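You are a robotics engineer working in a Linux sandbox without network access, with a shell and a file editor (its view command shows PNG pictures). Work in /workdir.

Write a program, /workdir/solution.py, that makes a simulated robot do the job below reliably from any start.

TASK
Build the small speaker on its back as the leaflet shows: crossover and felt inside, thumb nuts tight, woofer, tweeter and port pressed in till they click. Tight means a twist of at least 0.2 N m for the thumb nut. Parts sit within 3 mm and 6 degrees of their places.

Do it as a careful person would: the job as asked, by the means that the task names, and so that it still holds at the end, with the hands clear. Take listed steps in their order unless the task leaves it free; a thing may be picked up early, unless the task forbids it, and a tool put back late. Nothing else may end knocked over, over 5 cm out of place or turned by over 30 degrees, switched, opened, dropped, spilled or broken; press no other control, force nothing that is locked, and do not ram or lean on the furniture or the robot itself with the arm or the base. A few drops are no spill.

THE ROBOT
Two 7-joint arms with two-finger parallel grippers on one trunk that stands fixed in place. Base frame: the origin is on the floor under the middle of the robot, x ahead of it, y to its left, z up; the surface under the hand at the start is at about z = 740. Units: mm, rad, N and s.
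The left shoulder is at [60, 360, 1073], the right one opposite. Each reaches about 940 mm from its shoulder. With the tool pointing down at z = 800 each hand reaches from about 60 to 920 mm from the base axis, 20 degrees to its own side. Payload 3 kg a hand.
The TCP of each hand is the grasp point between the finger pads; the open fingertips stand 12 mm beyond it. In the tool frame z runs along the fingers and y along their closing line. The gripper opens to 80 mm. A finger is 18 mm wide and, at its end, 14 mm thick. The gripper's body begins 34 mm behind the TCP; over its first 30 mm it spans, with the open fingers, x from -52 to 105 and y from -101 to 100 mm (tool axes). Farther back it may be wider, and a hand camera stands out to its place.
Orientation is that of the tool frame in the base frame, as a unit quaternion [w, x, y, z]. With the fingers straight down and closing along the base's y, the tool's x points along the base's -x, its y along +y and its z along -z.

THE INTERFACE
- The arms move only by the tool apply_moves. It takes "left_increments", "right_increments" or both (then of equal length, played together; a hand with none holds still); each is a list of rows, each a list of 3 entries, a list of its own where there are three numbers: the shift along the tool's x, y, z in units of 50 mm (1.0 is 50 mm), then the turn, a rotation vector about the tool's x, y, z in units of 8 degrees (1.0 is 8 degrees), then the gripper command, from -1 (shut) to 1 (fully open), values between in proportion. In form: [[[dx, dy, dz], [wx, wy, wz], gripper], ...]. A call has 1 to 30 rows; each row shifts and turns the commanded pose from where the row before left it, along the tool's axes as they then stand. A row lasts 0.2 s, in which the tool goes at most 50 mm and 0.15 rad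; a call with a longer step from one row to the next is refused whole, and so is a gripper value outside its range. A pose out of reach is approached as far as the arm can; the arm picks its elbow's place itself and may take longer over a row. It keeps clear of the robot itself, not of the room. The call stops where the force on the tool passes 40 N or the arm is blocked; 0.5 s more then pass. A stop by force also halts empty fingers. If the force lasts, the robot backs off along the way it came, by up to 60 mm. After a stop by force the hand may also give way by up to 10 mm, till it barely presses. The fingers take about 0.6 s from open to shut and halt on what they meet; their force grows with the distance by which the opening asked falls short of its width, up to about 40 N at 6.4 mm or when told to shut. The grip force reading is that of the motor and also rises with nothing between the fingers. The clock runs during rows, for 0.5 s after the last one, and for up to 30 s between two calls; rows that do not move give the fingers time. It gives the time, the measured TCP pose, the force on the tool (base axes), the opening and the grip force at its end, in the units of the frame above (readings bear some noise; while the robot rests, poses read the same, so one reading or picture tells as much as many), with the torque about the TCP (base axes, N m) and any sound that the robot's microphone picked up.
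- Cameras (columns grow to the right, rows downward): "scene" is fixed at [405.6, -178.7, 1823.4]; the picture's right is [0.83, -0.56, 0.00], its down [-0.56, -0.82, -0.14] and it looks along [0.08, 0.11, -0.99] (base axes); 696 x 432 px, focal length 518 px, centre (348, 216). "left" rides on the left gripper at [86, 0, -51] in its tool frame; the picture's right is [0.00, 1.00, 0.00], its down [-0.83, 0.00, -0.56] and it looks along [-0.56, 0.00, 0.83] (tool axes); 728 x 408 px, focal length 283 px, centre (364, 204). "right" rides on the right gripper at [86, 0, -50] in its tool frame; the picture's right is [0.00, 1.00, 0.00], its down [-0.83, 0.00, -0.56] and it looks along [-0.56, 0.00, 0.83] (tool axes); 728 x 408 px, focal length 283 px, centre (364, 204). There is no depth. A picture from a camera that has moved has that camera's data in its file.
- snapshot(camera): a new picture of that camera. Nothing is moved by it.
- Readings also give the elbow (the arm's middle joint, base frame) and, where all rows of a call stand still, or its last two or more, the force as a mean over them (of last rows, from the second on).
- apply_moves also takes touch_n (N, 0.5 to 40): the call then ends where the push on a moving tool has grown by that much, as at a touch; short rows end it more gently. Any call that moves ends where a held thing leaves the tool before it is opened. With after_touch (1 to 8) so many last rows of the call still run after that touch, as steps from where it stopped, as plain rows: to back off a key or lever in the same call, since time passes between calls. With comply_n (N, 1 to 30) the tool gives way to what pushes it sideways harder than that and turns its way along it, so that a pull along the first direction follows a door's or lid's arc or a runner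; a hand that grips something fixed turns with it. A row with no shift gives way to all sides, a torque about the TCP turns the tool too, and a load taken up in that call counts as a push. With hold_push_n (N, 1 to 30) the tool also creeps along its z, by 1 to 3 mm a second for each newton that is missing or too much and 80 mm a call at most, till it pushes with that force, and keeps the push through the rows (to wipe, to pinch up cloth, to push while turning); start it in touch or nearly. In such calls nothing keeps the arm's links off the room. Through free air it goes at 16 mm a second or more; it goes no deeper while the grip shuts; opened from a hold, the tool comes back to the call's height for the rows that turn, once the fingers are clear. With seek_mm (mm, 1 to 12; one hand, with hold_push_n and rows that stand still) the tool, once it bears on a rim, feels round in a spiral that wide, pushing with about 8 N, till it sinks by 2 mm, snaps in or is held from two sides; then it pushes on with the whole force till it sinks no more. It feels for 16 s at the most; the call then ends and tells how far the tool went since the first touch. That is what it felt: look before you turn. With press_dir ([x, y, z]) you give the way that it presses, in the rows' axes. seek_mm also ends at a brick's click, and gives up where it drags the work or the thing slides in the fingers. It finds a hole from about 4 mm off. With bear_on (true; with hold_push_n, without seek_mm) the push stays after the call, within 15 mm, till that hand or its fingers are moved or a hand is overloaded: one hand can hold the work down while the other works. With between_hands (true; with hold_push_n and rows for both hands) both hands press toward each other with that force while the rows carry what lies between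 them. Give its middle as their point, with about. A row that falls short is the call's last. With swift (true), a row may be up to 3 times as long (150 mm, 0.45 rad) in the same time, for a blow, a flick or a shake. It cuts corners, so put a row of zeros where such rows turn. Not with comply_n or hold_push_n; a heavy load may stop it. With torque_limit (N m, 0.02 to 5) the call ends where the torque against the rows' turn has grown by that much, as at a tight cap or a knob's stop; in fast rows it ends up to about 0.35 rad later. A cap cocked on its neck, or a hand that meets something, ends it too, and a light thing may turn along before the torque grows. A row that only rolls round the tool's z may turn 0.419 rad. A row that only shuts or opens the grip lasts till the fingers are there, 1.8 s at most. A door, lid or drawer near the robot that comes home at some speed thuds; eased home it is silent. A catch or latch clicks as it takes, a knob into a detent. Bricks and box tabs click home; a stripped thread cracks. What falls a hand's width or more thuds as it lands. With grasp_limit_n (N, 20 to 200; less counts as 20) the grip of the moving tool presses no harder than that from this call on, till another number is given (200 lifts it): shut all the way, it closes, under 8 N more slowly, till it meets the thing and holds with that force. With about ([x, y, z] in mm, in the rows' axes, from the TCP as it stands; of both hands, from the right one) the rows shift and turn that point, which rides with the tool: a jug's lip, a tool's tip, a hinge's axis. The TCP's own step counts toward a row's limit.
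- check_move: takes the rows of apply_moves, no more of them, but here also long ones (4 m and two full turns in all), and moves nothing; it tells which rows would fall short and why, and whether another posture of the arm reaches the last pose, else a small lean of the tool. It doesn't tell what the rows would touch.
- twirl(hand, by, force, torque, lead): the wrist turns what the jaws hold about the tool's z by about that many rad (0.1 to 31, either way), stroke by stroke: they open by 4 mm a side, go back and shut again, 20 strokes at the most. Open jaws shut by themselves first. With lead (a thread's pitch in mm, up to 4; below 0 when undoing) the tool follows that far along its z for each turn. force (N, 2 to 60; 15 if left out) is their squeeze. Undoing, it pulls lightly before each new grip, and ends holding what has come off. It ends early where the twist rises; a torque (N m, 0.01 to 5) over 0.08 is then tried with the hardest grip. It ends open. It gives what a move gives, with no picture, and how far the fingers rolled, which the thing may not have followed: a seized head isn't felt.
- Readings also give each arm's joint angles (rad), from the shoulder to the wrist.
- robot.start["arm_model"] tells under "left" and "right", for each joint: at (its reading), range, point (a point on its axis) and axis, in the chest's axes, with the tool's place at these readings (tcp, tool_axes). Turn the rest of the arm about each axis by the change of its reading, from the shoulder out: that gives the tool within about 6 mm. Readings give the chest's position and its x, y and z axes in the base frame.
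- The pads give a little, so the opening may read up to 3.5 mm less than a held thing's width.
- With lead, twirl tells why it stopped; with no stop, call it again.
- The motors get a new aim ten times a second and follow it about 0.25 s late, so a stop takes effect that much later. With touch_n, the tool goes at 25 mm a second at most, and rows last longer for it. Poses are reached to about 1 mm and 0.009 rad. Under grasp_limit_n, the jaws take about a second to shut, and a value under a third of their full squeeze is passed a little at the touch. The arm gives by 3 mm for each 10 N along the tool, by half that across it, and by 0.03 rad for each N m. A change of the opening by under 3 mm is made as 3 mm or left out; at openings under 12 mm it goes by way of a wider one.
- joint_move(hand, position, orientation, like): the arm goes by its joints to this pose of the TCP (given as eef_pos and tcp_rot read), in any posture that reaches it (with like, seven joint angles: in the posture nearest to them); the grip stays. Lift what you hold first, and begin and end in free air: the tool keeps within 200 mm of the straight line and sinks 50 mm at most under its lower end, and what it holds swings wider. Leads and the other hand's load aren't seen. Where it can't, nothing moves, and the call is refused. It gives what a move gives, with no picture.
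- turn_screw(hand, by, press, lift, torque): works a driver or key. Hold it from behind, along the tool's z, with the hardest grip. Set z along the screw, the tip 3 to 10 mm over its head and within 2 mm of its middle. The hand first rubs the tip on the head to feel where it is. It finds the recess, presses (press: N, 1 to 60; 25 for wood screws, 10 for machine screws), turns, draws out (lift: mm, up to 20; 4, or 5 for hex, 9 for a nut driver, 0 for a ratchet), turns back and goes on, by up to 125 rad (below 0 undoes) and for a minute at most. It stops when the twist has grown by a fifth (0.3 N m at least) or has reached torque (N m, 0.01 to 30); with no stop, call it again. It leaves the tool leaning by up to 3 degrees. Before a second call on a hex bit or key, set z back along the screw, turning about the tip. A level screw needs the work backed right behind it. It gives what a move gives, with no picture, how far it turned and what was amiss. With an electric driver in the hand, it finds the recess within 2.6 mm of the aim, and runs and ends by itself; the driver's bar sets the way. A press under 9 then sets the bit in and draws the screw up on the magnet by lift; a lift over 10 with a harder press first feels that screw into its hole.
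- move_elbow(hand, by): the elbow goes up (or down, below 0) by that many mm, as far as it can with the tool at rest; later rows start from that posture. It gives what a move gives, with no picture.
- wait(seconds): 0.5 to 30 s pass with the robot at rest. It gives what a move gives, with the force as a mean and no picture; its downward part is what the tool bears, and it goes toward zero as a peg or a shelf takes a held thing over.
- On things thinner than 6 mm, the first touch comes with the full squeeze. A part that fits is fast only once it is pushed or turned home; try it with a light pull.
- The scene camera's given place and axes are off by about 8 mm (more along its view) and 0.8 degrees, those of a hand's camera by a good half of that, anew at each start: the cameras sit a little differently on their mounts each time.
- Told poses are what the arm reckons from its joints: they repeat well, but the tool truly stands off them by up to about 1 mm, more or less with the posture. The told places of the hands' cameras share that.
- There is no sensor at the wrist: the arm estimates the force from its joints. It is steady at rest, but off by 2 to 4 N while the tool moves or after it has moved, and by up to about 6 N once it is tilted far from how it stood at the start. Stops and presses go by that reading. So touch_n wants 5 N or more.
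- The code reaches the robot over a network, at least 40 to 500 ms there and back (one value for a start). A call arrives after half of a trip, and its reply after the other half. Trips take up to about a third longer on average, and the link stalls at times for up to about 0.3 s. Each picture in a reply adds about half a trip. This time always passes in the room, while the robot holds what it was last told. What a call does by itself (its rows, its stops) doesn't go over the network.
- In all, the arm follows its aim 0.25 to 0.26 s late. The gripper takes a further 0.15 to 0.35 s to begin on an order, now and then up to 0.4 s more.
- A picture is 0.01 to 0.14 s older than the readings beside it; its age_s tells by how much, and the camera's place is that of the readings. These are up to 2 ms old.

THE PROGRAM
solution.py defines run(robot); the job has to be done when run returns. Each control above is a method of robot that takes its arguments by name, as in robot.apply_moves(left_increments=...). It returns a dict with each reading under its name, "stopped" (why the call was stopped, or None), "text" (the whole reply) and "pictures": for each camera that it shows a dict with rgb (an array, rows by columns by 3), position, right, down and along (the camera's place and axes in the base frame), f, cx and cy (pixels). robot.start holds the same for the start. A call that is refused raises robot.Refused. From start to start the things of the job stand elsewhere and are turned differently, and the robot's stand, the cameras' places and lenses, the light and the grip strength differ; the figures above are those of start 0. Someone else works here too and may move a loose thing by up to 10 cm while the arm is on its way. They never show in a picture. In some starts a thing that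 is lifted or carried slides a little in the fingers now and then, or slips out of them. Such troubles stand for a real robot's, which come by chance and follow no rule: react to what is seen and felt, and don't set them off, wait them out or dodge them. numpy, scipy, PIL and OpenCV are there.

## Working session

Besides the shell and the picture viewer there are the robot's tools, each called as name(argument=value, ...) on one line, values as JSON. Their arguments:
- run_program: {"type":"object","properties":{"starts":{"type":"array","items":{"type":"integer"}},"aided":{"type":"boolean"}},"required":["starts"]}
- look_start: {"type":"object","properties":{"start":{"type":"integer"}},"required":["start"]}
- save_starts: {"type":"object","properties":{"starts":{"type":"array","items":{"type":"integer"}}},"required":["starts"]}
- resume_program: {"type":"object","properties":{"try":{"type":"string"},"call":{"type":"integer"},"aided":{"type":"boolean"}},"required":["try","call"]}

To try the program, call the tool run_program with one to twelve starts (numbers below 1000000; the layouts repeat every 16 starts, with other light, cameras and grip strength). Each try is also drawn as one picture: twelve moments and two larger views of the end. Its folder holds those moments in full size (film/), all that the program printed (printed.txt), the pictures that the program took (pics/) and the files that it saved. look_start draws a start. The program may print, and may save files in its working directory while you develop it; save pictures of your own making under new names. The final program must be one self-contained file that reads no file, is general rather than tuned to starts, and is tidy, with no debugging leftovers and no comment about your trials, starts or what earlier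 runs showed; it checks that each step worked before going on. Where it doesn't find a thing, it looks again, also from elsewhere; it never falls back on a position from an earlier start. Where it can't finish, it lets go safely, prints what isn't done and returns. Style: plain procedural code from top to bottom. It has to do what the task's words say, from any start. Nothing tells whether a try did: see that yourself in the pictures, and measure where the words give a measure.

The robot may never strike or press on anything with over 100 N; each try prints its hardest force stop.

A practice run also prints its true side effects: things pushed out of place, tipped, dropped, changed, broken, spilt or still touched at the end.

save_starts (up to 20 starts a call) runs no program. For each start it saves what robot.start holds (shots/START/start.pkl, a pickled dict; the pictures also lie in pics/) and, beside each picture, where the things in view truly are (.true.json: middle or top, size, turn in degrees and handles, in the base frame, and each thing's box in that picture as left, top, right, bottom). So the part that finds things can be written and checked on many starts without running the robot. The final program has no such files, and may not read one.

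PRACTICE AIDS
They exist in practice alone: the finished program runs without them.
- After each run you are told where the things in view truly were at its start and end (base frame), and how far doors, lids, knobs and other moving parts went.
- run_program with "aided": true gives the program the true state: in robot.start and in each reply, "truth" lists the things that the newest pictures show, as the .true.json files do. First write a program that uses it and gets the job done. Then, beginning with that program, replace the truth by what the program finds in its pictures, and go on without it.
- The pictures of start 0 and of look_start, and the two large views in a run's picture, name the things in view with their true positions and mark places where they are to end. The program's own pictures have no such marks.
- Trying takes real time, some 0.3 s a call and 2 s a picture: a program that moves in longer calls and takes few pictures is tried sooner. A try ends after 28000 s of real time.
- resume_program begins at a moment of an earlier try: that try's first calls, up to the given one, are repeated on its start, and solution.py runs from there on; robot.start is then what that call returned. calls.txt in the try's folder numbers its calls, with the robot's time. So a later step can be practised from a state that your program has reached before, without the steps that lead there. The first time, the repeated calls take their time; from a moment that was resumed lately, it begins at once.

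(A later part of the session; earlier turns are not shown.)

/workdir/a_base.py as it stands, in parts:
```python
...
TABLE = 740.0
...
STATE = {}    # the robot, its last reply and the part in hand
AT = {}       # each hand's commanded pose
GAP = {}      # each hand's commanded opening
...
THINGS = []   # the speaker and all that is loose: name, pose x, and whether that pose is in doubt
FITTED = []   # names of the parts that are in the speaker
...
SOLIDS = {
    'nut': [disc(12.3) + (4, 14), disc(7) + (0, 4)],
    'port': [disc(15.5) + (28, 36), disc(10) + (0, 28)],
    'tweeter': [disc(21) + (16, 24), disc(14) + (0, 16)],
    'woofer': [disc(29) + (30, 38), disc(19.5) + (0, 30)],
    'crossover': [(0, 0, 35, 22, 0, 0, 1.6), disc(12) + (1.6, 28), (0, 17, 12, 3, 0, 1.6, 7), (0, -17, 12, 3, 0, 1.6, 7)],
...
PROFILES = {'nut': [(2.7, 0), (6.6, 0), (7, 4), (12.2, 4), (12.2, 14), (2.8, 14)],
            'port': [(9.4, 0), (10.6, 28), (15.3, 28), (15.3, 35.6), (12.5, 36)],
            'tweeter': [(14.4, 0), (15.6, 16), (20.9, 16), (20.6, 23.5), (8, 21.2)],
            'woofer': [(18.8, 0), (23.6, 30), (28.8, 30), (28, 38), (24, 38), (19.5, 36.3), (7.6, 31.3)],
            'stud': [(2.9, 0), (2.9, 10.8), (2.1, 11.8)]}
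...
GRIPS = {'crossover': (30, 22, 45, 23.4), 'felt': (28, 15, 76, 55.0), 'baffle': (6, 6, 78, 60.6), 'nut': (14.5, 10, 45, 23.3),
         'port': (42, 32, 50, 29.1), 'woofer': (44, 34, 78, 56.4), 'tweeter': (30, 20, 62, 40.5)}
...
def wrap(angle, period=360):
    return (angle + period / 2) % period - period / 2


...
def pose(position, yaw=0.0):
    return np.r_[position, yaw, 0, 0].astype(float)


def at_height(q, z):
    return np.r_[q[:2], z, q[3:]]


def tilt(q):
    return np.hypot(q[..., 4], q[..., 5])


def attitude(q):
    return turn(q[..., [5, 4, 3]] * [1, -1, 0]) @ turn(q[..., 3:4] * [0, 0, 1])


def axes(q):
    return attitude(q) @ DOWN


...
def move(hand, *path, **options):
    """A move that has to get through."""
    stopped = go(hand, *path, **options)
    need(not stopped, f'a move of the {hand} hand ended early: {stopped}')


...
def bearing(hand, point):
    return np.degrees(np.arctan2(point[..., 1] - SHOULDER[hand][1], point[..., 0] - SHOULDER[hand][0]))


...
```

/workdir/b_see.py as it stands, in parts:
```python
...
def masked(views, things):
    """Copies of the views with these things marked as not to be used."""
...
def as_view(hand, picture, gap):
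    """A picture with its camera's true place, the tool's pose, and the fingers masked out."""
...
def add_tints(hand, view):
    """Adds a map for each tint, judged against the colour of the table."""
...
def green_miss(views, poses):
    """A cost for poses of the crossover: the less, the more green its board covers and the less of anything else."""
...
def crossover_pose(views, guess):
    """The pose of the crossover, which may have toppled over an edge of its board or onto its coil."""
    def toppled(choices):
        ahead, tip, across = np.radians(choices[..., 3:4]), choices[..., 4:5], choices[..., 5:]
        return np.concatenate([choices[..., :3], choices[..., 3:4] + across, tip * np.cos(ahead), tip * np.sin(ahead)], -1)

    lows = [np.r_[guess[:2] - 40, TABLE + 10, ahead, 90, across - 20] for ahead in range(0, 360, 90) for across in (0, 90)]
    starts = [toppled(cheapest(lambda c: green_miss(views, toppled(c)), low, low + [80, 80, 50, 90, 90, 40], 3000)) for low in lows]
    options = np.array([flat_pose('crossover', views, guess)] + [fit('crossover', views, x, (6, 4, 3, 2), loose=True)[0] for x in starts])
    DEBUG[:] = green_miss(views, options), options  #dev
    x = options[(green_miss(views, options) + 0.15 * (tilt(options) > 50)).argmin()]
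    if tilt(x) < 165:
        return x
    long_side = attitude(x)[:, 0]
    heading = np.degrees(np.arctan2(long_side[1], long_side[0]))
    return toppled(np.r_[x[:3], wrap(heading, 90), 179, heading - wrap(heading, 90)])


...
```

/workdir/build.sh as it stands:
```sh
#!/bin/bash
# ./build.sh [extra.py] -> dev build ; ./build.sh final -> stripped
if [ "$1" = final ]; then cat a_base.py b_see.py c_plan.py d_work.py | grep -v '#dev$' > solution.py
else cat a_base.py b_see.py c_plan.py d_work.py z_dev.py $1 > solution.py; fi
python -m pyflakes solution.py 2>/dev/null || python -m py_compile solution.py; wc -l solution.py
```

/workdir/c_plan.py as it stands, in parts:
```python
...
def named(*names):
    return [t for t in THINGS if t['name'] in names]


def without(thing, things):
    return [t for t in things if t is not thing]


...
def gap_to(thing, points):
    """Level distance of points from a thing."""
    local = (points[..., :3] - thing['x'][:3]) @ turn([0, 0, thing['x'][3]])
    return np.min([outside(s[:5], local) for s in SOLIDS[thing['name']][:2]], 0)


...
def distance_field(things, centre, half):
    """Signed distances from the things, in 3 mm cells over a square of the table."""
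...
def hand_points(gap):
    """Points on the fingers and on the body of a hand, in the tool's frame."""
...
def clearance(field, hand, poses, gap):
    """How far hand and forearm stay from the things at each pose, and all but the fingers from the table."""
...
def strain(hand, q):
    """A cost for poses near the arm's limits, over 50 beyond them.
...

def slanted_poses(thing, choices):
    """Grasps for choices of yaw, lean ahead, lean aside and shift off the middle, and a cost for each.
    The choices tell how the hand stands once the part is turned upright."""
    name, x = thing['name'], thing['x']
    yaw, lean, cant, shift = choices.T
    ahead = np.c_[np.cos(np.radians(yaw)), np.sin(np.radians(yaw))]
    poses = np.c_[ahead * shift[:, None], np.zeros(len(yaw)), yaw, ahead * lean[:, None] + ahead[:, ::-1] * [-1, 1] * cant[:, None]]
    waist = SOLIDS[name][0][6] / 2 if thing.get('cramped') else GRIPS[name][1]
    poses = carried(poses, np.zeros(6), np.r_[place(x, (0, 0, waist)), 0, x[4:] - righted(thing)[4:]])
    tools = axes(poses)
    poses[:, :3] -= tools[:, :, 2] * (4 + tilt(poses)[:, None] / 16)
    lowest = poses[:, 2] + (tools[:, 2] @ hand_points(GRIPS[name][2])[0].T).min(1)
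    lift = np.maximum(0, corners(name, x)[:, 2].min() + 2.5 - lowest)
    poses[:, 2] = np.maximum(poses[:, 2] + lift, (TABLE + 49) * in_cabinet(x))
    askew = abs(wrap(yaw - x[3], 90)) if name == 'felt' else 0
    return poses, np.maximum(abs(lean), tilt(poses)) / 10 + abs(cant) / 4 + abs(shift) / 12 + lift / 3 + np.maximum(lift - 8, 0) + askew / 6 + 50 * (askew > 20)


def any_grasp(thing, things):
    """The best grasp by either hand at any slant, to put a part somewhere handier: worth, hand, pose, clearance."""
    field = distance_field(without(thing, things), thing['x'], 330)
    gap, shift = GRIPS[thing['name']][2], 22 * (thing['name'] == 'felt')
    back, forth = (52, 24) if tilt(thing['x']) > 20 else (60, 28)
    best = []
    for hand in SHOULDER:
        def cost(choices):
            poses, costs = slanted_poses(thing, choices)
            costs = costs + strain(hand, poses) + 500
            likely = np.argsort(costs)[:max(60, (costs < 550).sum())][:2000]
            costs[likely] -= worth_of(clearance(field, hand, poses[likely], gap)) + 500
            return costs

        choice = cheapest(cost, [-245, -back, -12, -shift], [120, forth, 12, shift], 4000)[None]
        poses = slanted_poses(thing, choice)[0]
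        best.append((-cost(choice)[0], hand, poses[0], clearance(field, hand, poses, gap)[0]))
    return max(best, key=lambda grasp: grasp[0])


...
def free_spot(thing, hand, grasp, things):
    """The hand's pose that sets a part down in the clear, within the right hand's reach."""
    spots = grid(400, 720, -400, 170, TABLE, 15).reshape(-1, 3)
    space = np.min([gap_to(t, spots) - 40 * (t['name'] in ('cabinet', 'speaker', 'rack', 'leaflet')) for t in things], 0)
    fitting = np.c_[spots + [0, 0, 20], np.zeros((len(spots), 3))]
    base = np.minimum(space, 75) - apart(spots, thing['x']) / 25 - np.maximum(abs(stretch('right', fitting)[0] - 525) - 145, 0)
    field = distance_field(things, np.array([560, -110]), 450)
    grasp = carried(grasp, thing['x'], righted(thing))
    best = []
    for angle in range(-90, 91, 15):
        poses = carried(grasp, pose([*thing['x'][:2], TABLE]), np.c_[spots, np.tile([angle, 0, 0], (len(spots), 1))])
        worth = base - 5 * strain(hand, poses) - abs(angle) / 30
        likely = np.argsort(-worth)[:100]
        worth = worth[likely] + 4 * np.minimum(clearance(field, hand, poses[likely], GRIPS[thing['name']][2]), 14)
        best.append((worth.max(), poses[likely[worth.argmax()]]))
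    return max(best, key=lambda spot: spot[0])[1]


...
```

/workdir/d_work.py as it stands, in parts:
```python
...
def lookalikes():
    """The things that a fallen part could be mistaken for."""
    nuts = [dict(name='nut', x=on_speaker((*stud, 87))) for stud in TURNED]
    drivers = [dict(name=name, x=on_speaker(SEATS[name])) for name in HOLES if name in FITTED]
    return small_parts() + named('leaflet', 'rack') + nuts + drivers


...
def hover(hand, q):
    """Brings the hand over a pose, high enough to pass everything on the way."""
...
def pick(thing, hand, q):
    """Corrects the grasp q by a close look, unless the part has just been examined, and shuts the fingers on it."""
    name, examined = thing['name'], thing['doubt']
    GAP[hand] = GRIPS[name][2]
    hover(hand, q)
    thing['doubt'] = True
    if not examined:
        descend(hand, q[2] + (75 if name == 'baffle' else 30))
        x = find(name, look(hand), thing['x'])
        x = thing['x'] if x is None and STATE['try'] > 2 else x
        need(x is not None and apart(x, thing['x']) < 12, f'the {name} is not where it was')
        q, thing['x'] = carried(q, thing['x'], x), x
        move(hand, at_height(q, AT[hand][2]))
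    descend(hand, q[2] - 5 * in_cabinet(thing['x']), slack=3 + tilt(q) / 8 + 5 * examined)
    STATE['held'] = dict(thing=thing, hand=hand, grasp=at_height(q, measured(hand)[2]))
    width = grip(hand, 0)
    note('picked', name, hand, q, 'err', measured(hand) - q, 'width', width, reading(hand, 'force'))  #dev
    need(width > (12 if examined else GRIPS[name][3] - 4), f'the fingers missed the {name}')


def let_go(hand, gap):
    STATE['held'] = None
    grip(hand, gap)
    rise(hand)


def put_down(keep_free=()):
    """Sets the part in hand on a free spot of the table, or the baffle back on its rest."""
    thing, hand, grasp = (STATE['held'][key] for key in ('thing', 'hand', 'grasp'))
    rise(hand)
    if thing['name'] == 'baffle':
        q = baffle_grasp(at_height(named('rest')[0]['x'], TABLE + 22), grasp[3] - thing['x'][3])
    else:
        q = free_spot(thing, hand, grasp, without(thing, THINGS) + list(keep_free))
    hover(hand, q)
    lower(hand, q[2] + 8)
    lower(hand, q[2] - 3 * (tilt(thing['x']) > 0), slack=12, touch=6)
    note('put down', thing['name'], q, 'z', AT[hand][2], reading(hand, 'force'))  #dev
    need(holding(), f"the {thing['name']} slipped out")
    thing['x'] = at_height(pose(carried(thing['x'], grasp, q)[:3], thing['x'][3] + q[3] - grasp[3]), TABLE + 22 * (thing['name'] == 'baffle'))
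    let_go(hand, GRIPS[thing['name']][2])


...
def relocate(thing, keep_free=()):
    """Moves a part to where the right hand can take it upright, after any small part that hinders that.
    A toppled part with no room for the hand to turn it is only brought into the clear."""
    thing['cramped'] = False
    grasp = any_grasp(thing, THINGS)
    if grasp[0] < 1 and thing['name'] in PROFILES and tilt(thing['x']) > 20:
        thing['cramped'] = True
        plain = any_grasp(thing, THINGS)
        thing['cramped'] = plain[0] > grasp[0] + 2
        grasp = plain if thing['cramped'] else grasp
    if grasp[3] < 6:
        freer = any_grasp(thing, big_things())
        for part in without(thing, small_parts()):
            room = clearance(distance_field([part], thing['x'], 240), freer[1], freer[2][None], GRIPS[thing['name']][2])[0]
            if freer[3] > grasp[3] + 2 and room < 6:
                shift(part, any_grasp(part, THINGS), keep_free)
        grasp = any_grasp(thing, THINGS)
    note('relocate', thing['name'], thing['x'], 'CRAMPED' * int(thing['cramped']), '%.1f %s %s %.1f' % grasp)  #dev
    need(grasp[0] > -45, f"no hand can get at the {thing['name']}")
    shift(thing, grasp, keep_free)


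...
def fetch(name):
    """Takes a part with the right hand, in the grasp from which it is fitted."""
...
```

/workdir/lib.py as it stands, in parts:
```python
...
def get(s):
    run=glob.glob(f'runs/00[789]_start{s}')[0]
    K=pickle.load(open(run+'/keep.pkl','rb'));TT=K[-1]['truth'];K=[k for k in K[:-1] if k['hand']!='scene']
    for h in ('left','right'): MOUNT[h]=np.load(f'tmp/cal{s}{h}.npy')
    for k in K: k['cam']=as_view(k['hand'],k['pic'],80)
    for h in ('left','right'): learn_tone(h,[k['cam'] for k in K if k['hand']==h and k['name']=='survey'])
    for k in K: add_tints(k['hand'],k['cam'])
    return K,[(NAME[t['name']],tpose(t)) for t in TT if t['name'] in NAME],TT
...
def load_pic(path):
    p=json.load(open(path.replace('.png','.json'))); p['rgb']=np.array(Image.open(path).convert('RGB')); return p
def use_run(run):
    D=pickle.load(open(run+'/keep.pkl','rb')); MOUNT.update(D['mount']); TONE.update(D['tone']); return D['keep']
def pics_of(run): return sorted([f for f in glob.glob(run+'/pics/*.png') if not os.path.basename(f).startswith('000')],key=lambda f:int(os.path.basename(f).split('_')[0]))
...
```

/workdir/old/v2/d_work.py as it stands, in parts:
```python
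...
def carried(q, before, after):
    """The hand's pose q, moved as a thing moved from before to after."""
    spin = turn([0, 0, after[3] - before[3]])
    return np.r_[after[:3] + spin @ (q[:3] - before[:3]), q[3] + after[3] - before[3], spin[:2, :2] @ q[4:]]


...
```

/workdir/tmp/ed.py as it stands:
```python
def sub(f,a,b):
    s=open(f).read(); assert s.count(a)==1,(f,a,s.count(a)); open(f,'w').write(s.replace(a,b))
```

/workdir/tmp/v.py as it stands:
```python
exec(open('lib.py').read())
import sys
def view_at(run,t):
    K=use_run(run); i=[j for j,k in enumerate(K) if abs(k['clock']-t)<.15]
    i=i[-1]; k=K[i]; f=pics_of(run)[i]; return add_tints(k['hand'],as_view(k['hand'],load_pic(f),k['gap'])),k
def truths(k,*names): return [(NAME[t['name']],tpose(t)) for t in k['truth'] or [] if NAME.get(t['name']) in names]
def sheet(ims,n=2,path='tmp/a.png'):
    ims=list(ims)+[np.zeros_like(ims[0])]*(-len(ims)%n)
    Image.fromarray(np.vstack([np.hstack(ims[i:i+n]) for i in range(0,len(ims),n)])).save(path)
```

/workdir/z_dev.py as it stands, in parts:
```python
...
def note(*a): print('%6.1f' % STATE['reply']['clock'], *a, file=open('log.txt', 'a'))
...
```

```bash
cd /workdir && cat tmp/ed.py && python - <<'E'
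exec(open('tmp/ed.py').read())
sub('b_see.py',"""    x = options[(green_miss(views, options) + 0.15 * (tilt(options) > 50)).argmin()]
""","""    costs = green_miss(views, options) + 0.15 * (tilt(options) > 50)
    x = options[costs.argmin() if costs.min() < 0 else 0]
""")
sub('c_plan.py','''def slanted_poses(thing, choices):''','''def by_board(thing):
    return thing['name'] == 'crossover' and tilt(thing['x']) > 50


def opening(thing):
    """The opening with which a part is taken. A toppled crossover is taken by the edges of its board."""
    return 80 if by_board(thing) else GRIPS[thing['name']][2]


def slanted_poses(thing, choices):''')
sub('c_plan.py',"""    waist = SOLIDS[name][0][6] / 2 if thing.get('cramped') else GRIPS[name][1]""","""    waist = SOLIDS[name][0][6] / 2 if thing.get('cramped') or by_board(thing) else GRIPS[name][1]""")
sub('c_plan.py',"hand_points(GRIPS[name][2])[0].T","hand_points(opening(thing))[0].T")
sub('c_plan.py',"""    askew = abs(wrap(yaw - x[3], 90)) if name == 'felt' else 0""","""    askew = abs(wrap(yaw - x[3], 90)) * ((name == 'felt') + 4 * by_board(thing))""")
sub('c_plan.py',"""    gap, shift = GRIPS[thing['name']][2], 22""","""    gap, shift = opening(thing), 22""")
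sub('c_plan.py',"poses[likely], GRIPS[thing['name']][2]), 14)","poses[likely], opening(thing)), 14)")
sub('d_work.py',"""    GAP[hand] = GRIPS[name][2]
    hover(hand, q)""","""    GAP[hand] = opening(thing)
    hover(hand, q)""")
sub('d_work.py',"""    thing['x'] = at_height(pose(carried(thing['x'], grasp, q)[:3], thing['x'][3] + q[3] - grasp[3]), TABLE + 22 * (thing['name'] == 'baffle'))
    let_go(hand, GRIPS[thing['name']][2])""","""    gap = opening(thing)
    thing['x'] = at_height(pose(carried(thing['x'], grasp, q)[:3], thing['x'][3] + q[3] - grasp[3]), TABLE + 22 * (thing['name'] == 'baffle'))
    let_go(hand, gap)""")
sub('d_work.py',"if grasp[0] < 1 and thing['name'] in PROFILES and tilt(thing['x']) > 20:","if grasp[0] < 1 and (thing['name'] in PROFILES and tilt(thing['x']) > 20 or by_board(thing)):")
sub('d_work.py',"freer[2][None], GRIPS[thing['name']][2])[0]","freer[2][None], opening(thing))[0]")
E
cat > tmp/c5.py <<'E'
exec(open('tmp/v.py').read())
import time
for run in sorted(sum([glob.glob(p) for p in sys.argv[1:]],[])):
    L=open(run+'/log.txt').read().split('\n'); n=0
    for l in L:
        if 'raw crossover' not in l: continue
        t=float(l.split()[0]); K=use_run(run); F=pics_of(run); i=[j for j,k in enumerate(K) if abs(k['clock']-t)<.15][-1]
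        THINGS[:]=K[i]['things']; FITTED[:]=K[i]['fitted']
        T=[t for j in (i-2,i-1,i) for t in K[j]['truth'] if t['name']=='crossover board'][-1]
        if T['tilt']<50: continue
        n+=1
        if n>7 or (T['tilt']>170 and n>2): continue
        th=named('crossover')[0]; g=th['x']
        views=[add_tints(K[j]['hand'],as_view(K[j]['hand'],load_pic(F[j]),K[j]['gap'])) for j in (i-2,i-1,i)]
        beside = [t for t in named('cabinet', 'speaker', 'baffle') if gap_to(t, g) > 0]
        views = masked(views, without(th, lookalikes() + beside))
        th['x']=y=crossover_pose(views,g); th['cramped']=False
        w,hand,q,room=any_grasp(th,THINGS)
        s=free_spot(th,hand,q,without(th,THINGS))
        print(run[5:],t,T['tilt'],y,'| %.1f %s %.1f'%(w,hand,room),q,'closing in part',axes(q)[:,1]@attitude(y),'tcp in part',(q[:3]-y[:3])@attitude(y),'| spot',s,'strain %.1f'%strain(hand,s))
E
timeout 560 python tmp/c5.py 'runs/040*' 'runs/038_start131'
```

```text
def sub(f,a,b):
    s=open(f).read(); assert s.count(a)==1,(f,a,s.count(a)); open(f,'w').write(s.replace(a,b))
038_start131 413.1 111 [ 467.6  -234.51  760.42  217.14  -69.72   90.29] | 0.4 right 11.4 [ 472.56 -238.69  764.53  -46.15  -41.     32.71] closing in part [-0.98  0.15 -0.1 ] tcp in part [-1.31 -6.35  4.11] | spot [ 520.71 -293.15  763.49  -67.98   -3.92  -19.15] strain 0.9
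038_start131 523.5 111 [ 499.31 -251.61  760.78  203.22  -44.73  105.02] | 5.0 right 30.5 [ 500.23 -253.77  765.34  113.24   -7.09   16.82] closing in part [ 1. -0.  0.] tcp in part [-0.01 -5.11  0.27] | spot [ 508.08 -278.68  759.81   23.28  -45.73  -19.56] strain 0.1
038_start131 608.4 111 [ 469.92 -249.35  760.85  216.4   -67.04   92.63] | 0.8 right 12.0 [ 474.82 -253.62  764.94  -46.27  -40.61   33.44] closing in part [-0.98  0.17 -0.13] tcp in part [-1.52 -6.33  4.08] | spot [ 520.86 -293.15  763.54  -68.56   -5.23  -19.22] strain 0.9
040_start130 130.9 111 [538.33  99.23 761.95 230.37 -87.96  72.61] | 2.6 left 6.0 [542.47  95.65 766.46 -40.04 -33.47  29.13] closing in part [-1.   -0.02  0.01] tcp in part [ 0.13 -6.35  3.15] | spot [443.33  33.66 762.64  35.61  18.63  14.59] strain 0.9
040_start130 243.9 111 [ 450.98  111.55  763.08  350.24  -18.56 -111.14] | 3.9 left 13.0 [ 451.4   113.63  767.58 -100.31   -3.37  -15.65] closing in part [ 1.    0.02 -0.01] tcp in part [ 0.09 -4.97  0.22] | spot [432.65  77.9  759.24 -39.84 -40.68  32.41] strain 0.0
040_start130 329.2 111 [ 449.47  110.92  762.87  349.36  -19.58 -111.02] | 3.4 left 13.0 [ 449.83  113.    767.36 -100.36   -2.7   -15.77] closing in part [ 1.    0.01 -0.01] tcp in part [ 0.05 -4.97  0.21] | spot [432.58  77.82 759.4  -40.41 -39.78  33.5 ] strain 0.0
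040_start130 419.9 111 [ 446.07  109.71  761.16  349.16  -21.   -111.13] | 2.9 left 10.0 [ 446.71  111.74  765.66 -102.67   -5.87  -15.1 ] closing in part [ 1.    0.06 -0.02] tcp in part [ 0.27 -4.97  0.18] | spot [432.73  77.99 759.28 -40.83 -41.62  31.36] strain 0.0
040_start130 746.4 137 [510.48 167.88 804.09  73.82   0.41 -16.14] | 9.8 left 34.0 [510.71 174.65 829.76 -57.16  -4.87  -8.19] closing in part [ 0.76 -0.65 -0.  ] tcp in part [-0.49 -0.58 26.53] | spot [460.57 124.5  766.53 -41.45  -7.15   6.27] strain 0.1
040_start130 847.5 137 [514.62 174.24 797.96  86.36  -9.6   -8.19] | 10.5 right 34.0 [518.68 177.6  823.79  48.95  -5.3   -3.23] closing in part [0.61 0.8  0.  ] tcp in part [-0.4   0.3  26.36] | spot [459.67 124.62 766.36  49.06   4.3    4.96] strain 0.0
040_start130 947.5 137 [573.94 193.45 768.16 332.5  135.42 -30.38] | 3.3 right 11.0 [569.74 192.71 772.75 -18.35  35.96   8.4 ] closing in part [-0.05  0.97 -0.24] tcp in part [ 6.21 -0.06 -0.86] | spot [508.83  94.47 780.03   1.15 -43.94   3.62] strain 0.4
040_start138 134.7 178 [635.21 197.1  769.91 126.02 144.78 105.26] | -8.1 right -1.4 [632.63 195.18 774.2   35.15  25.86  19.26] closing in part [ 1.    0.01 -0.01] tcp in part [-0.04 -3.3  -4.23] | spot [418.33 154.44 765.96 -10.1  -43.16   7.22] strain 0.5
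040_start138 227.8 180 [638.86 187.46 768.33 119.39 155.96  87.86] | -9.6 right -2.0 [636.13 185.38 772.61  32.44  27.    20.6 ] closing in part [ 1.   -0.07 -0.05] tcp in part [-0.47 -3.48 -4.22] | spot [566.22  91.87 766.13 -60.62 -16.48  39.15] strain 0.8
```

```bash
cd /workdir && cat > e8.py <<'E'

def drop_crossover():
    dice = np.random.default_rng(int(abs(AT['left'][0] * 10 + THINGS[4]['x'][0] * 7 + STATE['reply']['clock'])))
    thing = named('crossover')[0]
    fetch('crossover')
    others = without(thing, THINGS)
    field = distance_field(others, np.array([560, -110]), 450)
    best = None
    for _ in range(3000):
        p = np.array([dice.uniform(430, 720), dice.uniform(-380, 100), 860.])
        b = np.radians(bearing('right', p) + dice.uniform(-25, 25)); lean = dice.uniform(45, 58) * -1
        q = np.r_[p, np.degrees(b), lean * np.cos(b), lean * np.sin(b)]
        s = min(gap_to(t, p) for t in others)
        w = min(s, 75) - 5 * max(strain('right', q), strain('right', at_height(q, 980))) + dice.uniform(0, 10)
        if (best is None or w > best[0]) and clearance(field, 'right', q[None], 80)[0] > 10: best = w, q
    q = best[1]
    note('DROP at', q, best[0])
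    hover('right', q)
    move('right', q)
    thing['x'] = pose([*q[:2], TABLE])
    let_go('right', 80)
    move('right', pose([*q[:2], 980], q[3]))

def dev_steps(steps): return [('drop', drop_crossover), ('right', take_bearings)] * 3 + steps[:1]
E
./build.sh e8.py
```

```text
1640 solution.py
```

run_program(starts=[144,147,150,153,156,159], aided=true)

```text
start 144: the program ran to its end; ended at 708 s after 335 calls; force stops 0; side effects: none; picture: runs/041_start144/film.png
truly, at the start (base frame, mm): speaker cabinet middle [621.0, -91.0, 789.0], turned -89.0 degrees; crossover board middle [608.0, 63.0, 754.0], turned 95.0 degrees; felt block middle [777.0, 33.0, 753.0], turned -25.0 degrees; baffle board middle [713.0, -260.0, 766.0], turned -102.0 degrees; woofer middle [779.0, -109.0, 759.0], turned -8.0 degrees; tweeter middle [688.0, 144.0, 752.0], turned -95.0 degrees; port tube middle [375.0, 70.0, 758.0], turned 104.0 degrees; thumb nut middle [699.0, 57.0, 747.0], turned 177.0 degrees; thumb nut middle [491.0, -257.0, 747.0], turned -178.0 degrees; thumb nut middle [478.0, -179.0, 747.0], turned -108.0 degrees; thumb nut middle [566.0, -258.0, 747.0], turned 108.0 degrees; lamp lens middle [572.0, 234.0, 754.0], turned -90.0 degrees; control knob middle [572.0, 281.0, 754.0], turned -90.0 degrees; baffle rest middle [692.0, -255.0, 751.0], turned -102.0 degrees; short glass valve middle [641.0, 305.0, 788.0], turned -90.0 degrees; metal valve middle [703.0, 245.0, 779.0], turned -90.0 degrees
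truly, at the end (base frame, mm): speaker cabinet middle [621.0, -91.0, 789.0], turned -89.0 degrees; crossover board middle [328.0, -356.0, 754.0], turned 86.0 degrees; felt block middle [777.0, 33.0, 753.0], turned -25.0 degrees; baffle board middle [713.0, -260.0, 766.0], turned -102.0 degrees; woofer middle [779.0, -109.0, 759.0], turned -8.0 degrees; tweeter middle [688.0, 144.0, 752.0], turned -95.0 degrees; port tube middle [375.0, 70.0, 758.0], turned 104.0 degrees; thumb nut middle [699.0, 57.0, 747.0], turned 177.0 degrees; thumb nut middle [491.0, -257.0, 747.0], turned -178.0 degrees; thumb nut middle [478.0, -179.0, 747.0], turned -108.0 degrees; thumb nut middle [566.0, -258.0, 747.0], turned 108.0 degrees; baffle rest middle [692.0, -255.0, 751.0], turned -102.0 degrees; control knob middle [572.0, 375.0, 754.0], turned -90.0 degrees; control knob middle [572.0, 328.0, 754.0], turned -90.0 degrees; short glass valve middle [641.0, 305.0, 788.0], turned -90.0 degrees; control knob middle [572.0, 281.0, 754.0], turned -90.0 degrees
drop: a move of the left hand ended early: stopped in row 6 (left hand): the held thing left the tool; the commanded pose is now the measured one
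right: the right hand did not get through: out of reach
right: the right hand did not get through: out of reach
right: the right hand did not get through: out of reach
right: the right hand did not get through: out of reach
right: the right hand did not get through: out of reach
right: the right hand did not get through: out of reach
right: the right hand did not get through: out of reach
right: the right hand did not get through: out of reach
right: the right hand did not get through: out of reach
right: the right hand did not get through: out of reach
Not done: right, drop, right, drop, right, crossover

start 147: the program ran to its end; ended at 1369 s after 571 calls; force stops 0; side effects: spk crossover on the floor; picture: runs/041_start147/film.png
truly, at the start (base frame, mm): speaker cabinet middle [782.0, -142.0, 789.0], turned 74.0 degrees; crossover board middle [867.0, 5.0, 754.0], turned -108.0 degrees; felt block middle [568.0, -18.0, 753.0], turned -88.0 degrees; baffle board middle [782.0, -316.0, 766.0], turned -91.0 degrees; woofer middle [680.0, 96.0, 759.0], turned 10.0 degrees; tweeter middle [773.0, 104.0, 752.0], turned -50.0 degrees; port tube middle [556.0, -121.0, 758.0], turned 68.0 degrees; thumb nut middle [519.0, 72.0, 747.0], turned 9.0 degrees; thumb nut middle [736.0, 8.0, 747.0], turned -153.0 degrees; thumb nut middle [643.0, -315.0, 747.0], turned 44.0 degrees; thumb nut middle [578.0, -378.0, 747.0], turned -93.0 degrees; lamp lens middle [672.0, 184.0, 754.0], turned -90.0 degrees; control knob middle [672.0, 231.0, 754.0], turned -90.0 degrees; short glass valve middle [741.0, 255.0, 788.0], turned -90.0 degrees; control knob middle [672.0, 278.0, 754.0], turned -90.0 degrees; control knob middle [672.0, 325.0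, 754.0], turned -90.0 degrees
truly, at the end (base frame, mm): speaker cabinet middle [682.0, -142.0, 789.0], turned 74.0 degrees; felt block middle [491.0, -24.0, 753.0], turned -58.0 degrees; baffle board middle [782.0, -316.0, 766.0], turned -91.0 degrees; woofer middle [680.0, 96.0, 759.0], turned 10.0 degrees; tweeter middle [773.0, 104.0, 752.0], turned -50.0 degrees; port tube middle [461.0, -146.0, 758.0], turned 68.0 degrees; thumb nut middle [519.0, 72.0, 747.0], turned 9.0 degrees; thumb nut middle [736.0, 8.0, 747.0], turned -153.0 degrees; thumb nut middle [643.0, -315.0, 747.0], turned 44.0 degrees; thumb nut middle [578.0, -378.0, 747.0], turned -93.0 degrees; baffle rest middle [761.0, -316.0, 751.0], turned -91.0 degrees; control knob middle [672.0, 325.0, 754.0], turned -90.0 degrees; control knob middle [672.0, 278.0, 754.0], turned -90.0 degrees; control knob middle [672.0, 231.0, 754.0], turned -90.0 degrees; short glass valve middle [741.0, 255.0, 788.0], turned -90.0 degrees; lamp lens middle [672.0, 184.0, 754.0], turned -90.0 degrees
right: the fingers missed the crossover
right: the fingers missed the crossover
right: the fingers missed the crossover
right: the right hand did not get through: out of reach
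right: the right hand did not get through: out of reach
right: the right hand did not get through: out of reach
right: the right hand did not get through: out of reach
right: the right hand did not get through: out of reach
right: the right hand did not get through: out of reach
right: the right hand did not get through: out of reach
Not done: right, drop, right, drop, right, crossover

start 150: the program ran to its end; ended at 1474 s after 638 calls; force stops 2, the hardest at 40 N; side effects: spk crossover on the floor; picture: runs/041_start150/film.png
truly, at the start (base frame, mm): speaker cabinet middle [790.0, -118.0, 789.0], turned 86.0 degrees; crossover board middle [528.0, -49.0, 754.0], turned 139.0 degrees; felt block middle [834.0, 54.0, 753.0], turned -97.0 degrees; baffle board middle [805.0, -268.0, 766.0], turned -88.0 degrees; woofer middle [744.0, 23.0, 759.0], turned -22.0 degrees; tweeter middle [700.0, 151.0, 752.0], turned -58.0 degrees; port tube middle [619.0, 144.0, 758.0], turned -52.0 degrees; thumb nut middle [580.0, -245.0, 747.0], turned -152.0 degrees; thumb nut middle [774.0, 138.0, 747.0], turned -167.0 degrees; thumb nut middle [801.0, -409.0, 747.0], turned 164.0 degrees; thumb nut middle [619.0, -4.0, 747.0], turned 92.0 degrees; short glass valve middle [741.0, 305.0, 788.0], turned -90.0 degrees; baffle rest middle [784.0, -269.0, 751.0], turned -88.0 degrees; control knob middle [672.0, 328.0, 754.0], turned -90.0 degrees; control knob middle [672.0, 281.0, 754.0], turned -90.0 degrees; control knob middle [672.0, 375.0, 754.0], turned -90.0 degrees
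truly, at the end (base frame, mm): speaker cabinet middle [689.0, -118.0, 789.0], turned 86.0 degrees; crossover board middle [-4.0, -343.0, 14.0], turned -171.0 degrees; felt block middle [834.0, 54.0, 753.0], turned -97.0 degrees; baffle board middle [647.0, -406.0, 744.0], turned -164.0 degrees; woofer middle [744.0, 23.0, 759.0], turned -22.0 degrees; tweeter middle [700.0, 151.0, 752.0], turned -58.0 degrees; port tube middle [619.0, 144.0, 758.0], turned -52.0 degrees; thumb nut middle [580.0, -245.0, 747.0], turned -152.0 degrees; thumb nut middle [774.0, 138.0, 747.0], turned -167.0 degrees; thumb nut middle [801.0, -409.0, 747.0], turned 164.0 degrees; thumb nut middle [535.0, 80.0, 747.0], turned 91.0 degrees; baffle rest middle [792.0, -269.0, 751.0], turned -89.0 degrees; control knob middle [672.0, 375.0, 754.0], turned -90.0 degrees; control knob middle [672.0, 328.0, 754.0], turned -90.0 degrees; control knob middle [672.0, 281.0, 754.0], turned -90.0 degrees; lamp lens middle [672.0, 234.0, 754.0], turned -90.0 degrees
right: the fingers missed the crossover
right: the fingers missed the crossover
right: the fingers missed the crossover
right: the fingers missed the crossover
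right: the fingers missed the crossover
right: the right hand did not get down: stopped in row 3 (right hand): the force on the tool changed by as much as was asked; the commanded pose now lies on the row's line, as far along as the tool got
right: the fingers missed the crossover
right: the fingers missed the crossover
right: the fingers missed the crossover
right: the right hand did not get through: stopped in row 4 (right hand): the force on the tool passed its limit at 40 N (the readings are from after the stop); the commanded pose is now the measured one
Clearing the hands: the right hand did not get through: stopped in row 2 (right hand): the force on the tool passed its limit at 40 N (the readings are from after the stop); the commanded pose is now the measured one
Not done: right, drop, right, crossover

start 153: the program ran to its end; ended at 1488 s after 638 calls; force stops 0; side effects: none; picture: runs/041_start153/film.png
truly, at the start (base frame, mm): speaker cabinet middle [637.0, -109.0, 789.0], turned -88.0 degrees; crossover board middle [473.0, -139.0, 754.0], turned 80.0 degrees; felt block middle [562.0, 50.0, 753.0], turned 156.0 degrees; baffle board middle [686.0, -306.0, 766.0], turned -90.0 degrees; woofer middle [769.0, 56.0, 759.0], turned -74.0 degrees; tweeter middle [823.0, 164.0, 752.0], turned -136.0 degrees; port tube middle [450.0, 47.0, 758.0], turned 4.0 degrees; thumb nut middle [779.0, -119.0, 747.0], turned 152.0 degrees; thumb nut middle [675.0, 49.0, 747.0], turned -10.0 degrees; thumb nut middle [468.0, -286.0, 747.0], turned -61.0 degrees; thumb nut middle [764.0, -208.0, 747.0], turned -31.0 degrees; short glass valve middle [641.0, 305.0, 788.0], turned -90.0 degrees; lamp lens middle [572.0, 234.0, 754.0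], turned -90.0 degrees; metal valve middle [703.0, 245.0, 779.0], turned -90.0 degrees; control knob middle [572.0, 281.0, 754.0], turned -90.0 degrees; baffle rest middle [665.0, -306.0, 751.0], turned -90.0 degrees
truly, at the end (base frame, mm): speaker cabinet middle [613.0, -110.0, 789.0], turned -88.0 degrees; crossover board middle [254.0, -201.0, 754.0], turned 117.0 degrees; felt block middle [562.0, 50.0, 753.0], turned 156.0 degrees; baffle board middle [685.0, -305.0, 766.0], turned -90.0 degrees; woofer middle [769.0, 56.0, 759.0], turned -74.0 degrees; tweeter middle [823.0, 164.0, 752.0], turned -136.0 degrees; port tube middle [450.0, 47.0, 758.0], turned 4.0 degrees; thumb nut middle [779.0, -119.0, 747.0], turned 152.0 degrees; thumb nut middle [675.0, 49.0, 747.0], turned -10.0 degrees; thumb nut middle [468.0, -286.0, 747.0], turned -61.0 degrees; thumb nut middle [764.0, -208.0, 747.0], turned -31.0 degrees; baffle rest middle [665.0, -306.0, 751.0], turned -90.0 degrees; control knob middle [572.0, 375.0, 754.0], turned -90.0 degrees; control knob middle [572.0, 328.0, 754.0], turned -90.0 degrees; short glass valve middle [641.0, 305.0, 788.0], turned -90.0 degrees; control knob middle [572.0, 281.0, 754.0], turned -90.0 degrees
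right: the fingers missed the crossover
right: the fingers missed the crossover
right: the fingers missed the crossover
right: the right hand did not get down: stopped in row 3 (right hand): the force on the tool changed by as much as was asked; the commanded pose now lies on the row's line, as far along as the tool got
right: the fingers missed the crossover
right: the fingers missed the crossover
right: the right hand did not get down: stopped in row 4 (right hand): the force on the tool changed by as much as was asked; the commanded pose now lies on the row's line, as far along as the tool got
right: the fingers missed the crossover
right: the fingers missed the crossover
right: the right hand did not get down: stopped in row 4 (right hand): the force on the tool changed by as much as was asked; the commanded pose now lies on the row's line, as far along as the tool got
Not done: right, drop, right, crossover

start 156: the program ran to its end; ended at 540 s after 210 calls; force stops 0; side effects: none; picture: runs/041_start156/film.png
truly, at the start (base frame, mm): speaker cabinet middle [665.0, -125.0, 789.0], turned -90.0 degrees; crossover board middle [426.0, 12.0, 754.0], turned -139.0 degrees; felt block middle [568.0, 28.0, 753.0], turned -84.0 degrees; baffle board middle [699.0, -303.0, 766.0], turned -103.0 degrees; woofer middle [688.0, 95.0, 759.0], turned -50.0 degrees; tweeter middle [913.0, 115.0, 752.0], turned -144.0 degrees; port tube middle [772.0, 22.0, 758.0], turned 25.0 degrees; thumb nut middle [578.0, -308.0, 747.0], turned 80.0 degrees; thumb nut middle [496.0, -158.0, 747.0], turned 160.0 degrees; thumb nut middle [533.0, -308.0, 747.0], turned -164.0 degrees; thumb nut middle [469.0, -248.0, 747.0], turned 178.0 degrees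; lamp lens middle [572.0, 184.0, 754.0], turned -90.0 degrees; short glass valve middle [641.0, 255.0, 788.0], turned -90.0 degrees; control knob middle [572.0, 231.0, 754.0], turned -90.0 degrees; baffle rest middle [678.0, -298.0, 751.0], turned -103.0 degrees; metal valve middle [703.0, 195.0, 779.0], turned -90.0 degrees
truly, at the end (base frame, mm): speaker cabinet middle [665.0, -125.0, 789.0], turned -90.0 degrees; crossover board middle [705.0, -124.0, 770.0], turned -90.0 degrees; felt block middle [568.0, 28.0, 753.0], turned -84.0 degrees; baffle board middle [699.0, -303.0, 766.0], turned -103.0 degrees; woofer middle [688.0, 95.0, 759.0], turned -50.0 degrees; tweeter middle [913.0, 115.0, 752.0], turned -144.0 degrees; port tube middle [772.0, 22.0, 758.0], turned 25.0 degrees; thumb nut middle [578.0, -308.0, 747.0], turned 80.0 degrees; thumb nut middle [496.0, -158.0, 747.0], turned 160.0 degrees; thumb nut middle [533.0, -308.0, 747.0], turned -164.0 degrees; thumb nut middle [469.0, -248.0, 747.0], turned 178.0 degrees; baffle rest middle [678.0, -298.0, 751.0], turned -103.0 degrees; control knob middle [572.0, 325.0, 754.0], turned -90.0 degrees; control knob middle [572.0, 278.0, 754.0], turned -90.0 degrees; short glass valve middle [641.0, 255.0, 788.0], turned -90.0 degrees; control knob middle [572.0, 231.0, 754.0], turned -90.0 degrees
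crossover: the part did not go into its place
The speaker is built.

start 159: the program crashed; ended at 1013 s after 386 calls; force stops 0; side effects: spk crossover on the floor; picture: runs/041_start159/film.png
truly, at the start (base frame, mm): speaker cabinet middle [740.0, -143.0, 789.0], turned -98.0 degrees; crossover board middle [533.0, -210.0, 754.0], turned -124.0 degrees; felt block middle [825.0, -6.0, 753.0], turned -81.0 degrees; baffle board middle [693.0, -318.0, 766.0], turned -87.0 degrees; woofer middle [501.0, 18.0, 759.0], turned 66.0 degrees; tweeter middle [741.0, -10.0, 752.0], turned 73.0 degrees; port tube middle [781.0, 99.0, 758.0], turned -73.0 degrees; thumb nut middle [550.0, -102.0, 747.0], turned 89.0 degrees; thumb nut middle [656.0, 66.0, 747.0], turned 50.0 degrees; thumb nut middle [518.0, -344.0, 747.0], turned 22.0 degrees; thumb nut middle [693.0, -444.0, 747.0], turned 131.0 degrees; baffle rest middle [671.0, -320.0, 751.0], turned -87.0 degrees; lamp lens middle [622.0, 184.0, 754.0], turned -90.0 degrees; control knob middle [622.0, 231.0, 754.0], turned -90.0 degrees; short glass valve middle [691.0, 255.0, 788.0], turned -90.0 degrees; control knob middle [622.0, 278.0, 754.0], turned -90.0 degrees
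truly, at the end (base frame, mm): speaker cabinet middle [713.0, -143.0, 789.0], turned -99.0 degrees; felt block middle [825.0, -6.0, 753.0], turned -81.0 degrees; baffle board middle [705.0, -345.0, 766.0], turned -103.0 degrees; woofer middle [501.0, 18.0, 759.0], turned 66.0 degrees; tweeter middle [741.0, -10.0, 752.0], turned 73.0 degrees; port tube middle [781.0, 99.0, 758.0], turned -73.0 degrees; thumb nut middle [550.0, -102.0, 747.0], turned 89.0 degrees; thumb nut middle [656.0, 66.0, 747.0], turned 50.0 degrees; thumb nut middle [518.0, -344.0, 747.0], turned 22.0 degrees; thumb nut middle [693.0, -444.0, 747.0], turned 131.0 degrees; baffle rest middle [674.0, -320.0, 751.0], turned -87.0 degrees; leaflet middle [984.0, -150.0, 873.0], turned -90.0 degrees; control knob middle [622.0, 325.0, 754.0], turned -90.0 degrees; control knob middle [622.0, 278.0, 754.0], turned -90.0 degrees; control knob middle [622.0, 231.0, 754.0], turned -90.0 degrees; metal valve middle [753.0, 195.0, 779.0], turned -90.0 degrees
right: the fingers missed the crossover
right: the fingers missed the crossover
right: the fingers missed the crossover
right: the right hand did not get down: stopped in row 3 (right hand): the force on the tool changed by as much as was asked; the commanded pose now lies on the row's line, as far along as the tool got
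right: the fingers missed the crossover
Traceback (most recent call last):
  File "solution.py", line 1547, in run
    while steps and attempt(*steps[0]):
                    ~~~~~~~^^^^^^^^^^^
  File "solution.py", line 1529, in attempt
    step(*details)
    ~~~~^^^^^^^^^^
  File "solution.py", line 1620, in drop_crossover
    thing = named('crossover')[0]
            ~~~~~~~~~~~~~~~~~~^^^
IndexError: list index out of range
```

```bash
cd /workdir && cp tmp/final_038.py solution.py; for s in 144 147; do echo == $s; grep -E 'STEP|TROUBLE|DROP|EXAMINE|relocate|picked|put down|MOVED|fallen|SLID|stock crossover' runs/041_start$s/log.txt | cut -c1-230 | head -48; done
```

```text
== 144
  23.6 stock crossover [608.  61. 740.  96.   0.   0.] 0.82 [ 0. -2.  0.  1.] tilt 0
  41.6 STEP drop
  41.6 relocate crossover [608.  61. 740.  96.   0.   0.]  11.0 left [608.   61.  766.  -52.2  -0.   -0. ] 13.3
  68.1 picked crossover left [607.5  62.6 766.  -53.7  -0.   -0. ] err [-0.1 -0.7 -0.3 -0.1 -0.1  0.2] width 23.5 [-1.8, -0.9, -0.6]
  69.6 TROUBLE drop a move of the left hand ended early: stopped in row 6 (left hand): the held thing left the tool; the commanded pose is now the measured one
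  90.1 stock crossover [602.  58. 740.  84.   0.   0.] 0.81 [-2. -1.  0.  1.] tilt 0
 117.4 EXAMINE crossover [604.3  59.5 740.   82.4   0.    0. ] [ 0.3  0.5  0.  -0.6] tilt 0
 117.4 STEP drop
 117.4 relocate crossover [604.3  59.5 740.   82.4   0.    0. ]  10.9 left [604.3  59.5 766.  -54.6   0.1  -0. ] 13.3
 147.5 picked crossover left [603.2  58.5 766.  -54.5   0.1  -0. ] err [-0.2 -0.3  0.8 -0.   0.1  0.1] width 23.1 [-1.3, 0.0, -0.2]
 159.5 put down crossover [520.   95.  766.7 -39.5   0.1  -0. ] z 766.7 [-2.7, 0.3, 1.2]
 180.8 picked crossover right [520.9  96.  770.    7.2  -0.   -0. ] err [-0.2 -0.2 -1.   0.  -0.1 -0.2] width 23.5 [0.4, -0.5, -0.1]
 180.8 DROP at [ 514.5 -371.7  860.    -5.   -51.4    4.5] 84.52345198861767
 197.1    SLID crossover board [ 0.4 -0.1 -0.   0.3 51. ] tilt 51.0 at [ 514.7 -372.2  977.3   -5.1  -51.2    4.5]
 199.7    MOVED crossover board [ 504. -371.  851.] -> [ 324. -355.  756.] yaw 85.0 86.0 tilt 4 hands [ 429.3  379.9 1050.9] [ 515.6 -371.7  860. ]
 203.4 STEP right
 224.7 stock crossover [ 326. -356.  740.   84.    0.    0.] 0.83 [-2.  0.  0. -2.] tilt 0
 243.8 TROUBLE right the right hand did not get through: out of reach
 269.2 stock crossover [ 329. -356.  740.   84.    0.    0.] 0.83 [ 1.  0.  0. -2.] tilt 0
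 293.2 TROUBLE right the right hand did not get through: out of reach
 321.3 stock crossover [ 326. -356.  740.   84.    0.    0.] 0.82 [-2.  0.  0. -2.] tilt 0
 344.6 TROUBLE right the right hand did not get through: out of reach
 373.2 stock crossover [ 329. -356.  740.   84.    0.    0.] 0.83 [ 1.  0.  0. -2.] tilt 0
 396.1 TROUBLE right the right hand did not get through: out of reach
 424.2 stock crossover [ 329. -356.  740.   84.    0.    0.] 0.82 [ 1.  0.  0. -2.] tilt 0
 449.8 TROUBLE right the right hand did not get through: out of reach
 476.0 stock crossover [ 326. -356.  740.   84.    0.    0.] 0.82 [-2.  0.  0. -2.] tilt 0
 498.9 TROUBLE right the right hand did not get through: out of reach
 527.0 stock crossover [ 329. -356.  740.   84.    0.    0.] 0.83 [ 1.  0.  0. -2.] tilt 0
 551.1 TROUBLE right the right hand did not get through: out of reach
 579.1 stock crossover [ 329. -356.  740.   84.    0.    0.] 0.82 [ 1.  0.  0. -2.] tilt 0
 605.5 TROUBLE right the right hand did not get through: out of reach
 630.8 stock crossover [ 326. -356.  740.   84.    0.    0.] 0.82 [-2.  0.  0. -2.] tilt 0
 654.4 TROUBLE right the right hand did not get through: out of reach
 680.9 stock crossover [ 326. -356.  740.   84.    0.    0.] 0.83 [-2.  0.  0. -2.] tilt 0
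 703.3 TROUBLE right the right hand did not get through: out of reach
== 147
  26.3 stock crossover [869.   7. 740.  72.   0.   0.] 0.79 [2. 2. 0. 0.] tilt 0
  42.6 relocate felt [569. -17. 740.  90.   0.   0.]  10.8 right [569.6 -17.  759.    0.    0.4  -0. ] 18.0
  63.1 picked felt right [569.2 -16.8 759.    2.    0.4   0. ] err [-0.3  0.1 -0.3 -0.2  0.1  0. ] width 55.6 [-2.1, -1.7, -0.1]
  77.7 put down felt [490.5 -24.7 758.6  32.    0.3   0.2] z 758.4 [-0.2, -0.8, 0.8]
  81.1 relocate port [ 556. -118.  740.    0.    0.    0.]  11.2 left [ 556.  -118.   776.   -43.3   -0.     0. ] 34.0
 102.4 picked port left [ 556.5 -120.7  776.   -43.3   -0.     0. ] err [-0.1  0.6 -0.6  0.   0.1 -0. ] width 29.9 [-0.5, -1.0, 0.7]
 114.8 put down port [ 460.  -145.   775.1  -43.3   -0.     0. ] z 775.1 [-0.9, -1.0, 3.4]
 146.2    MOVED speaker cabinet [ 782. -142.  789.] -> [ 682. -142.  790.] yaw 74.0 74.0 tilt 0 hands [ 429.9  380.  1049.9] [ 598.2 -116.8  813.5]
 154.1 STEP drop
 154.1 relocate crossover [869.   7. 740.  72.   0.   0.]  3.2 left [ 864.7    8.4  766.9 -197.7   40.9  -13.1] 12.1
 183.5 picked crossover left [ 861.6    7.2  766.9 -197.2   41.   -12.7] err [-0.   0.3  0.2 -0.1 -0.  -0. ] width 23.7 [1.0, -1.6, 0.3]
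 203.1 put down crossover [ 501.1 -262.6  767.3 -212.2   36.3  -22.9] z 767.3 [-0.1, -0.8, -0.2]
 230.6 picked crossover right [ 505.3 -264.6  770.   -32.4   -0.    -0. ] err [ 0.  -0.5 -0.3 -0.2 -0.2 -0.2] width 23.7 [0.1, -1.2, 1.1]
 230.6 DROP at [ 455.4 -307.2  860.     5.1  -50.6   -4.5] 84.77658840718985
 246.6    SLID crossover board [-0.4 -0.4 -0.2  0.4 51. ] tilt 51.0 at [ 454.9 -307.5  976.8    5.   -50.8   -4.4]
 249.6    MOVED crossover board [ 443. -309.  851.] -> [ 560. -299.   43.] yaw -85.0 -85.0 tilt 14 hands [ 429.9  379.9 1050.4] [ 455.  -307.9  860.6]
 251.7    MOVED crossover board [ 560. -299.   43.] -> [ 832. -277.   14.] yaw -85.0 -85.0 tilt 0 hands [ 429.9  379.9 1050.4] [ 455.3 -307.3  976.6]
 253.8 STEP right
 276.8 stock crossover [ 857. -299.  740.  150.    0.    0.] 0.00 [ 25. -22. 740.  55.] tilt 0
 318.1 stock crossover [ 320. -185.  740.   96.    0.    0.] 0.08 [-512.   92.  740.    1.] tilt 0
 318.1 fallen crossover [ 335. -206.  827.  156.    0.    0.] 0.12 [-497.   71.  827.   61.] tilt 0
 349.5 EXAMINE crossover [ 410.  -353.6  838.4   -0.9   18.2    0.9] [-426.4  -76.8  837.7   84.1] tilt 0
 349.5 relocate crossover [ 410.  -353.6  838.4   -0.9   18.2    0.9]  5.0 left [ 403.  -348.8  864.    67.8    1.2  -48. ] 34.0
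 373.9 picked crossover left [ 403.  -348.8  864.    67.8    1.2  -48. ] err [-0.8 -0.6 -0.2 -0.2 -0.  -0. ] width 0.0 [-0.8, -0.6, -1.1]
 373.9 TROUBLE right the fingers missed the crossover
 404.9 stock crossover [ 839. -302.  740.   90.    0.    0.] 0.01 [  7. -25. 740.  -5.] tilt 0
 447.4 stock crossover [ 320. -188.  740.   96.    0.    0.] 0.08 [-512.   89.  740.    1.] tilt 0
 447.4 fallen crossover [ 371. -221.  827.  156.    0.    0.] 0.11 [-461.   56.  827.   61.] tilt 0
 477.4 EXAMINE crossover [ 352.3 -374.3  761.3   34.7  -20.1   -4.1] [-474.9  -96.3  760.4  -60.3] tilt 0
 477.4 relocate crossover [ 352.3 -374.3  761.3   34.7  -20.1   -4.1]  2.5 right [ 367.7 -372.5  784.7   -2.7  -70.3   -2.1] 12.0
 504.4 picked crossover right [ 367.7 -372.5  784.7   -2.7  -70.3   -2.1] err [-2.   1.7 -1.   0.   0.1 -0. ] width 0.0 [1.1, 0.3, 0.8]
 504.4 TROUBLE right the fingers missed the crossover
 535.8 stock crossover [ 839. -305.  740.   72.    0.    0.] 0.01 [  7. -28. 740. -23.] tilt 0
 576.0 stock crossover [ 320. -197.  740.  156.    0.    0.] 0.08 [-512.   80.  740.   61.] tilt 0
 576.0 fallen crossover [ 341. -380.  827.   48.    0.    0.] 0.10 [-491. -103.  827.  -47.] tilt 0
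 616.3 EXAMINE crossover [ 327.2 -343.7  743.5   89.5   -3.7   -1.5] [-503.9  -66.3  743.5   -5.5] tilt 0
 616.3 relocate crossover [ 327.2 -343.7  743.5   89.5   -3.7   -1.5]  5.3 left [ 330.5 -338.2  770.2   73.4  -17.   -44.7] 34.0
 651.1 picked crossover left [ 330.5 -338.2  770.2   73.4  -17.   -44.7] err [ 1.  -1.3  0.9  0.  -0.2  0.1] width 0.0 [-0.4, 0.9, 0.3]
 651.1 TROUBLE right the fingers missed the crossover
 681.0 stock crossover [ 722. -335.  740.   96.    0.    0.] 0.00 [-110.  -58.  740.    1.] tilt 0
 725.9 stock crossover [ 320. -194.  740.   96.    0.    0.] 0.08 [-512.   83.  740.    1.] tilt 0
 725.9 fallen crossover [ 353. -215.  827.  156.    0.    0.] 0.11 [-479.   62.  827.   61.] tilt 0
 754.1 TROUBLE right the right hand did not get through: out of reach
 785.1 stock crossover [ 824. -248.  740.  162.    0.    0.] 0.01 [ -8.  29. 740.  67.] tilt 0
 828.9 stock crossover [ 320. -200.  740.   96.    0.    0.] 0.06 [-512.   77.  740.    1.] tilt 0
 828.9 fallen crossover [ 356. -215.  827.  156.    0.    0.] 0.11 [-476.   62.  827.   61.] tilt 0
 857.4 TROUBLE right the right hand did not get through: out of reach
 887.4 stock crossover [ 836. -239.  740.   72.    0.    0.] 0.01 [  4.  38. 740. -23.] tilt 0
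```

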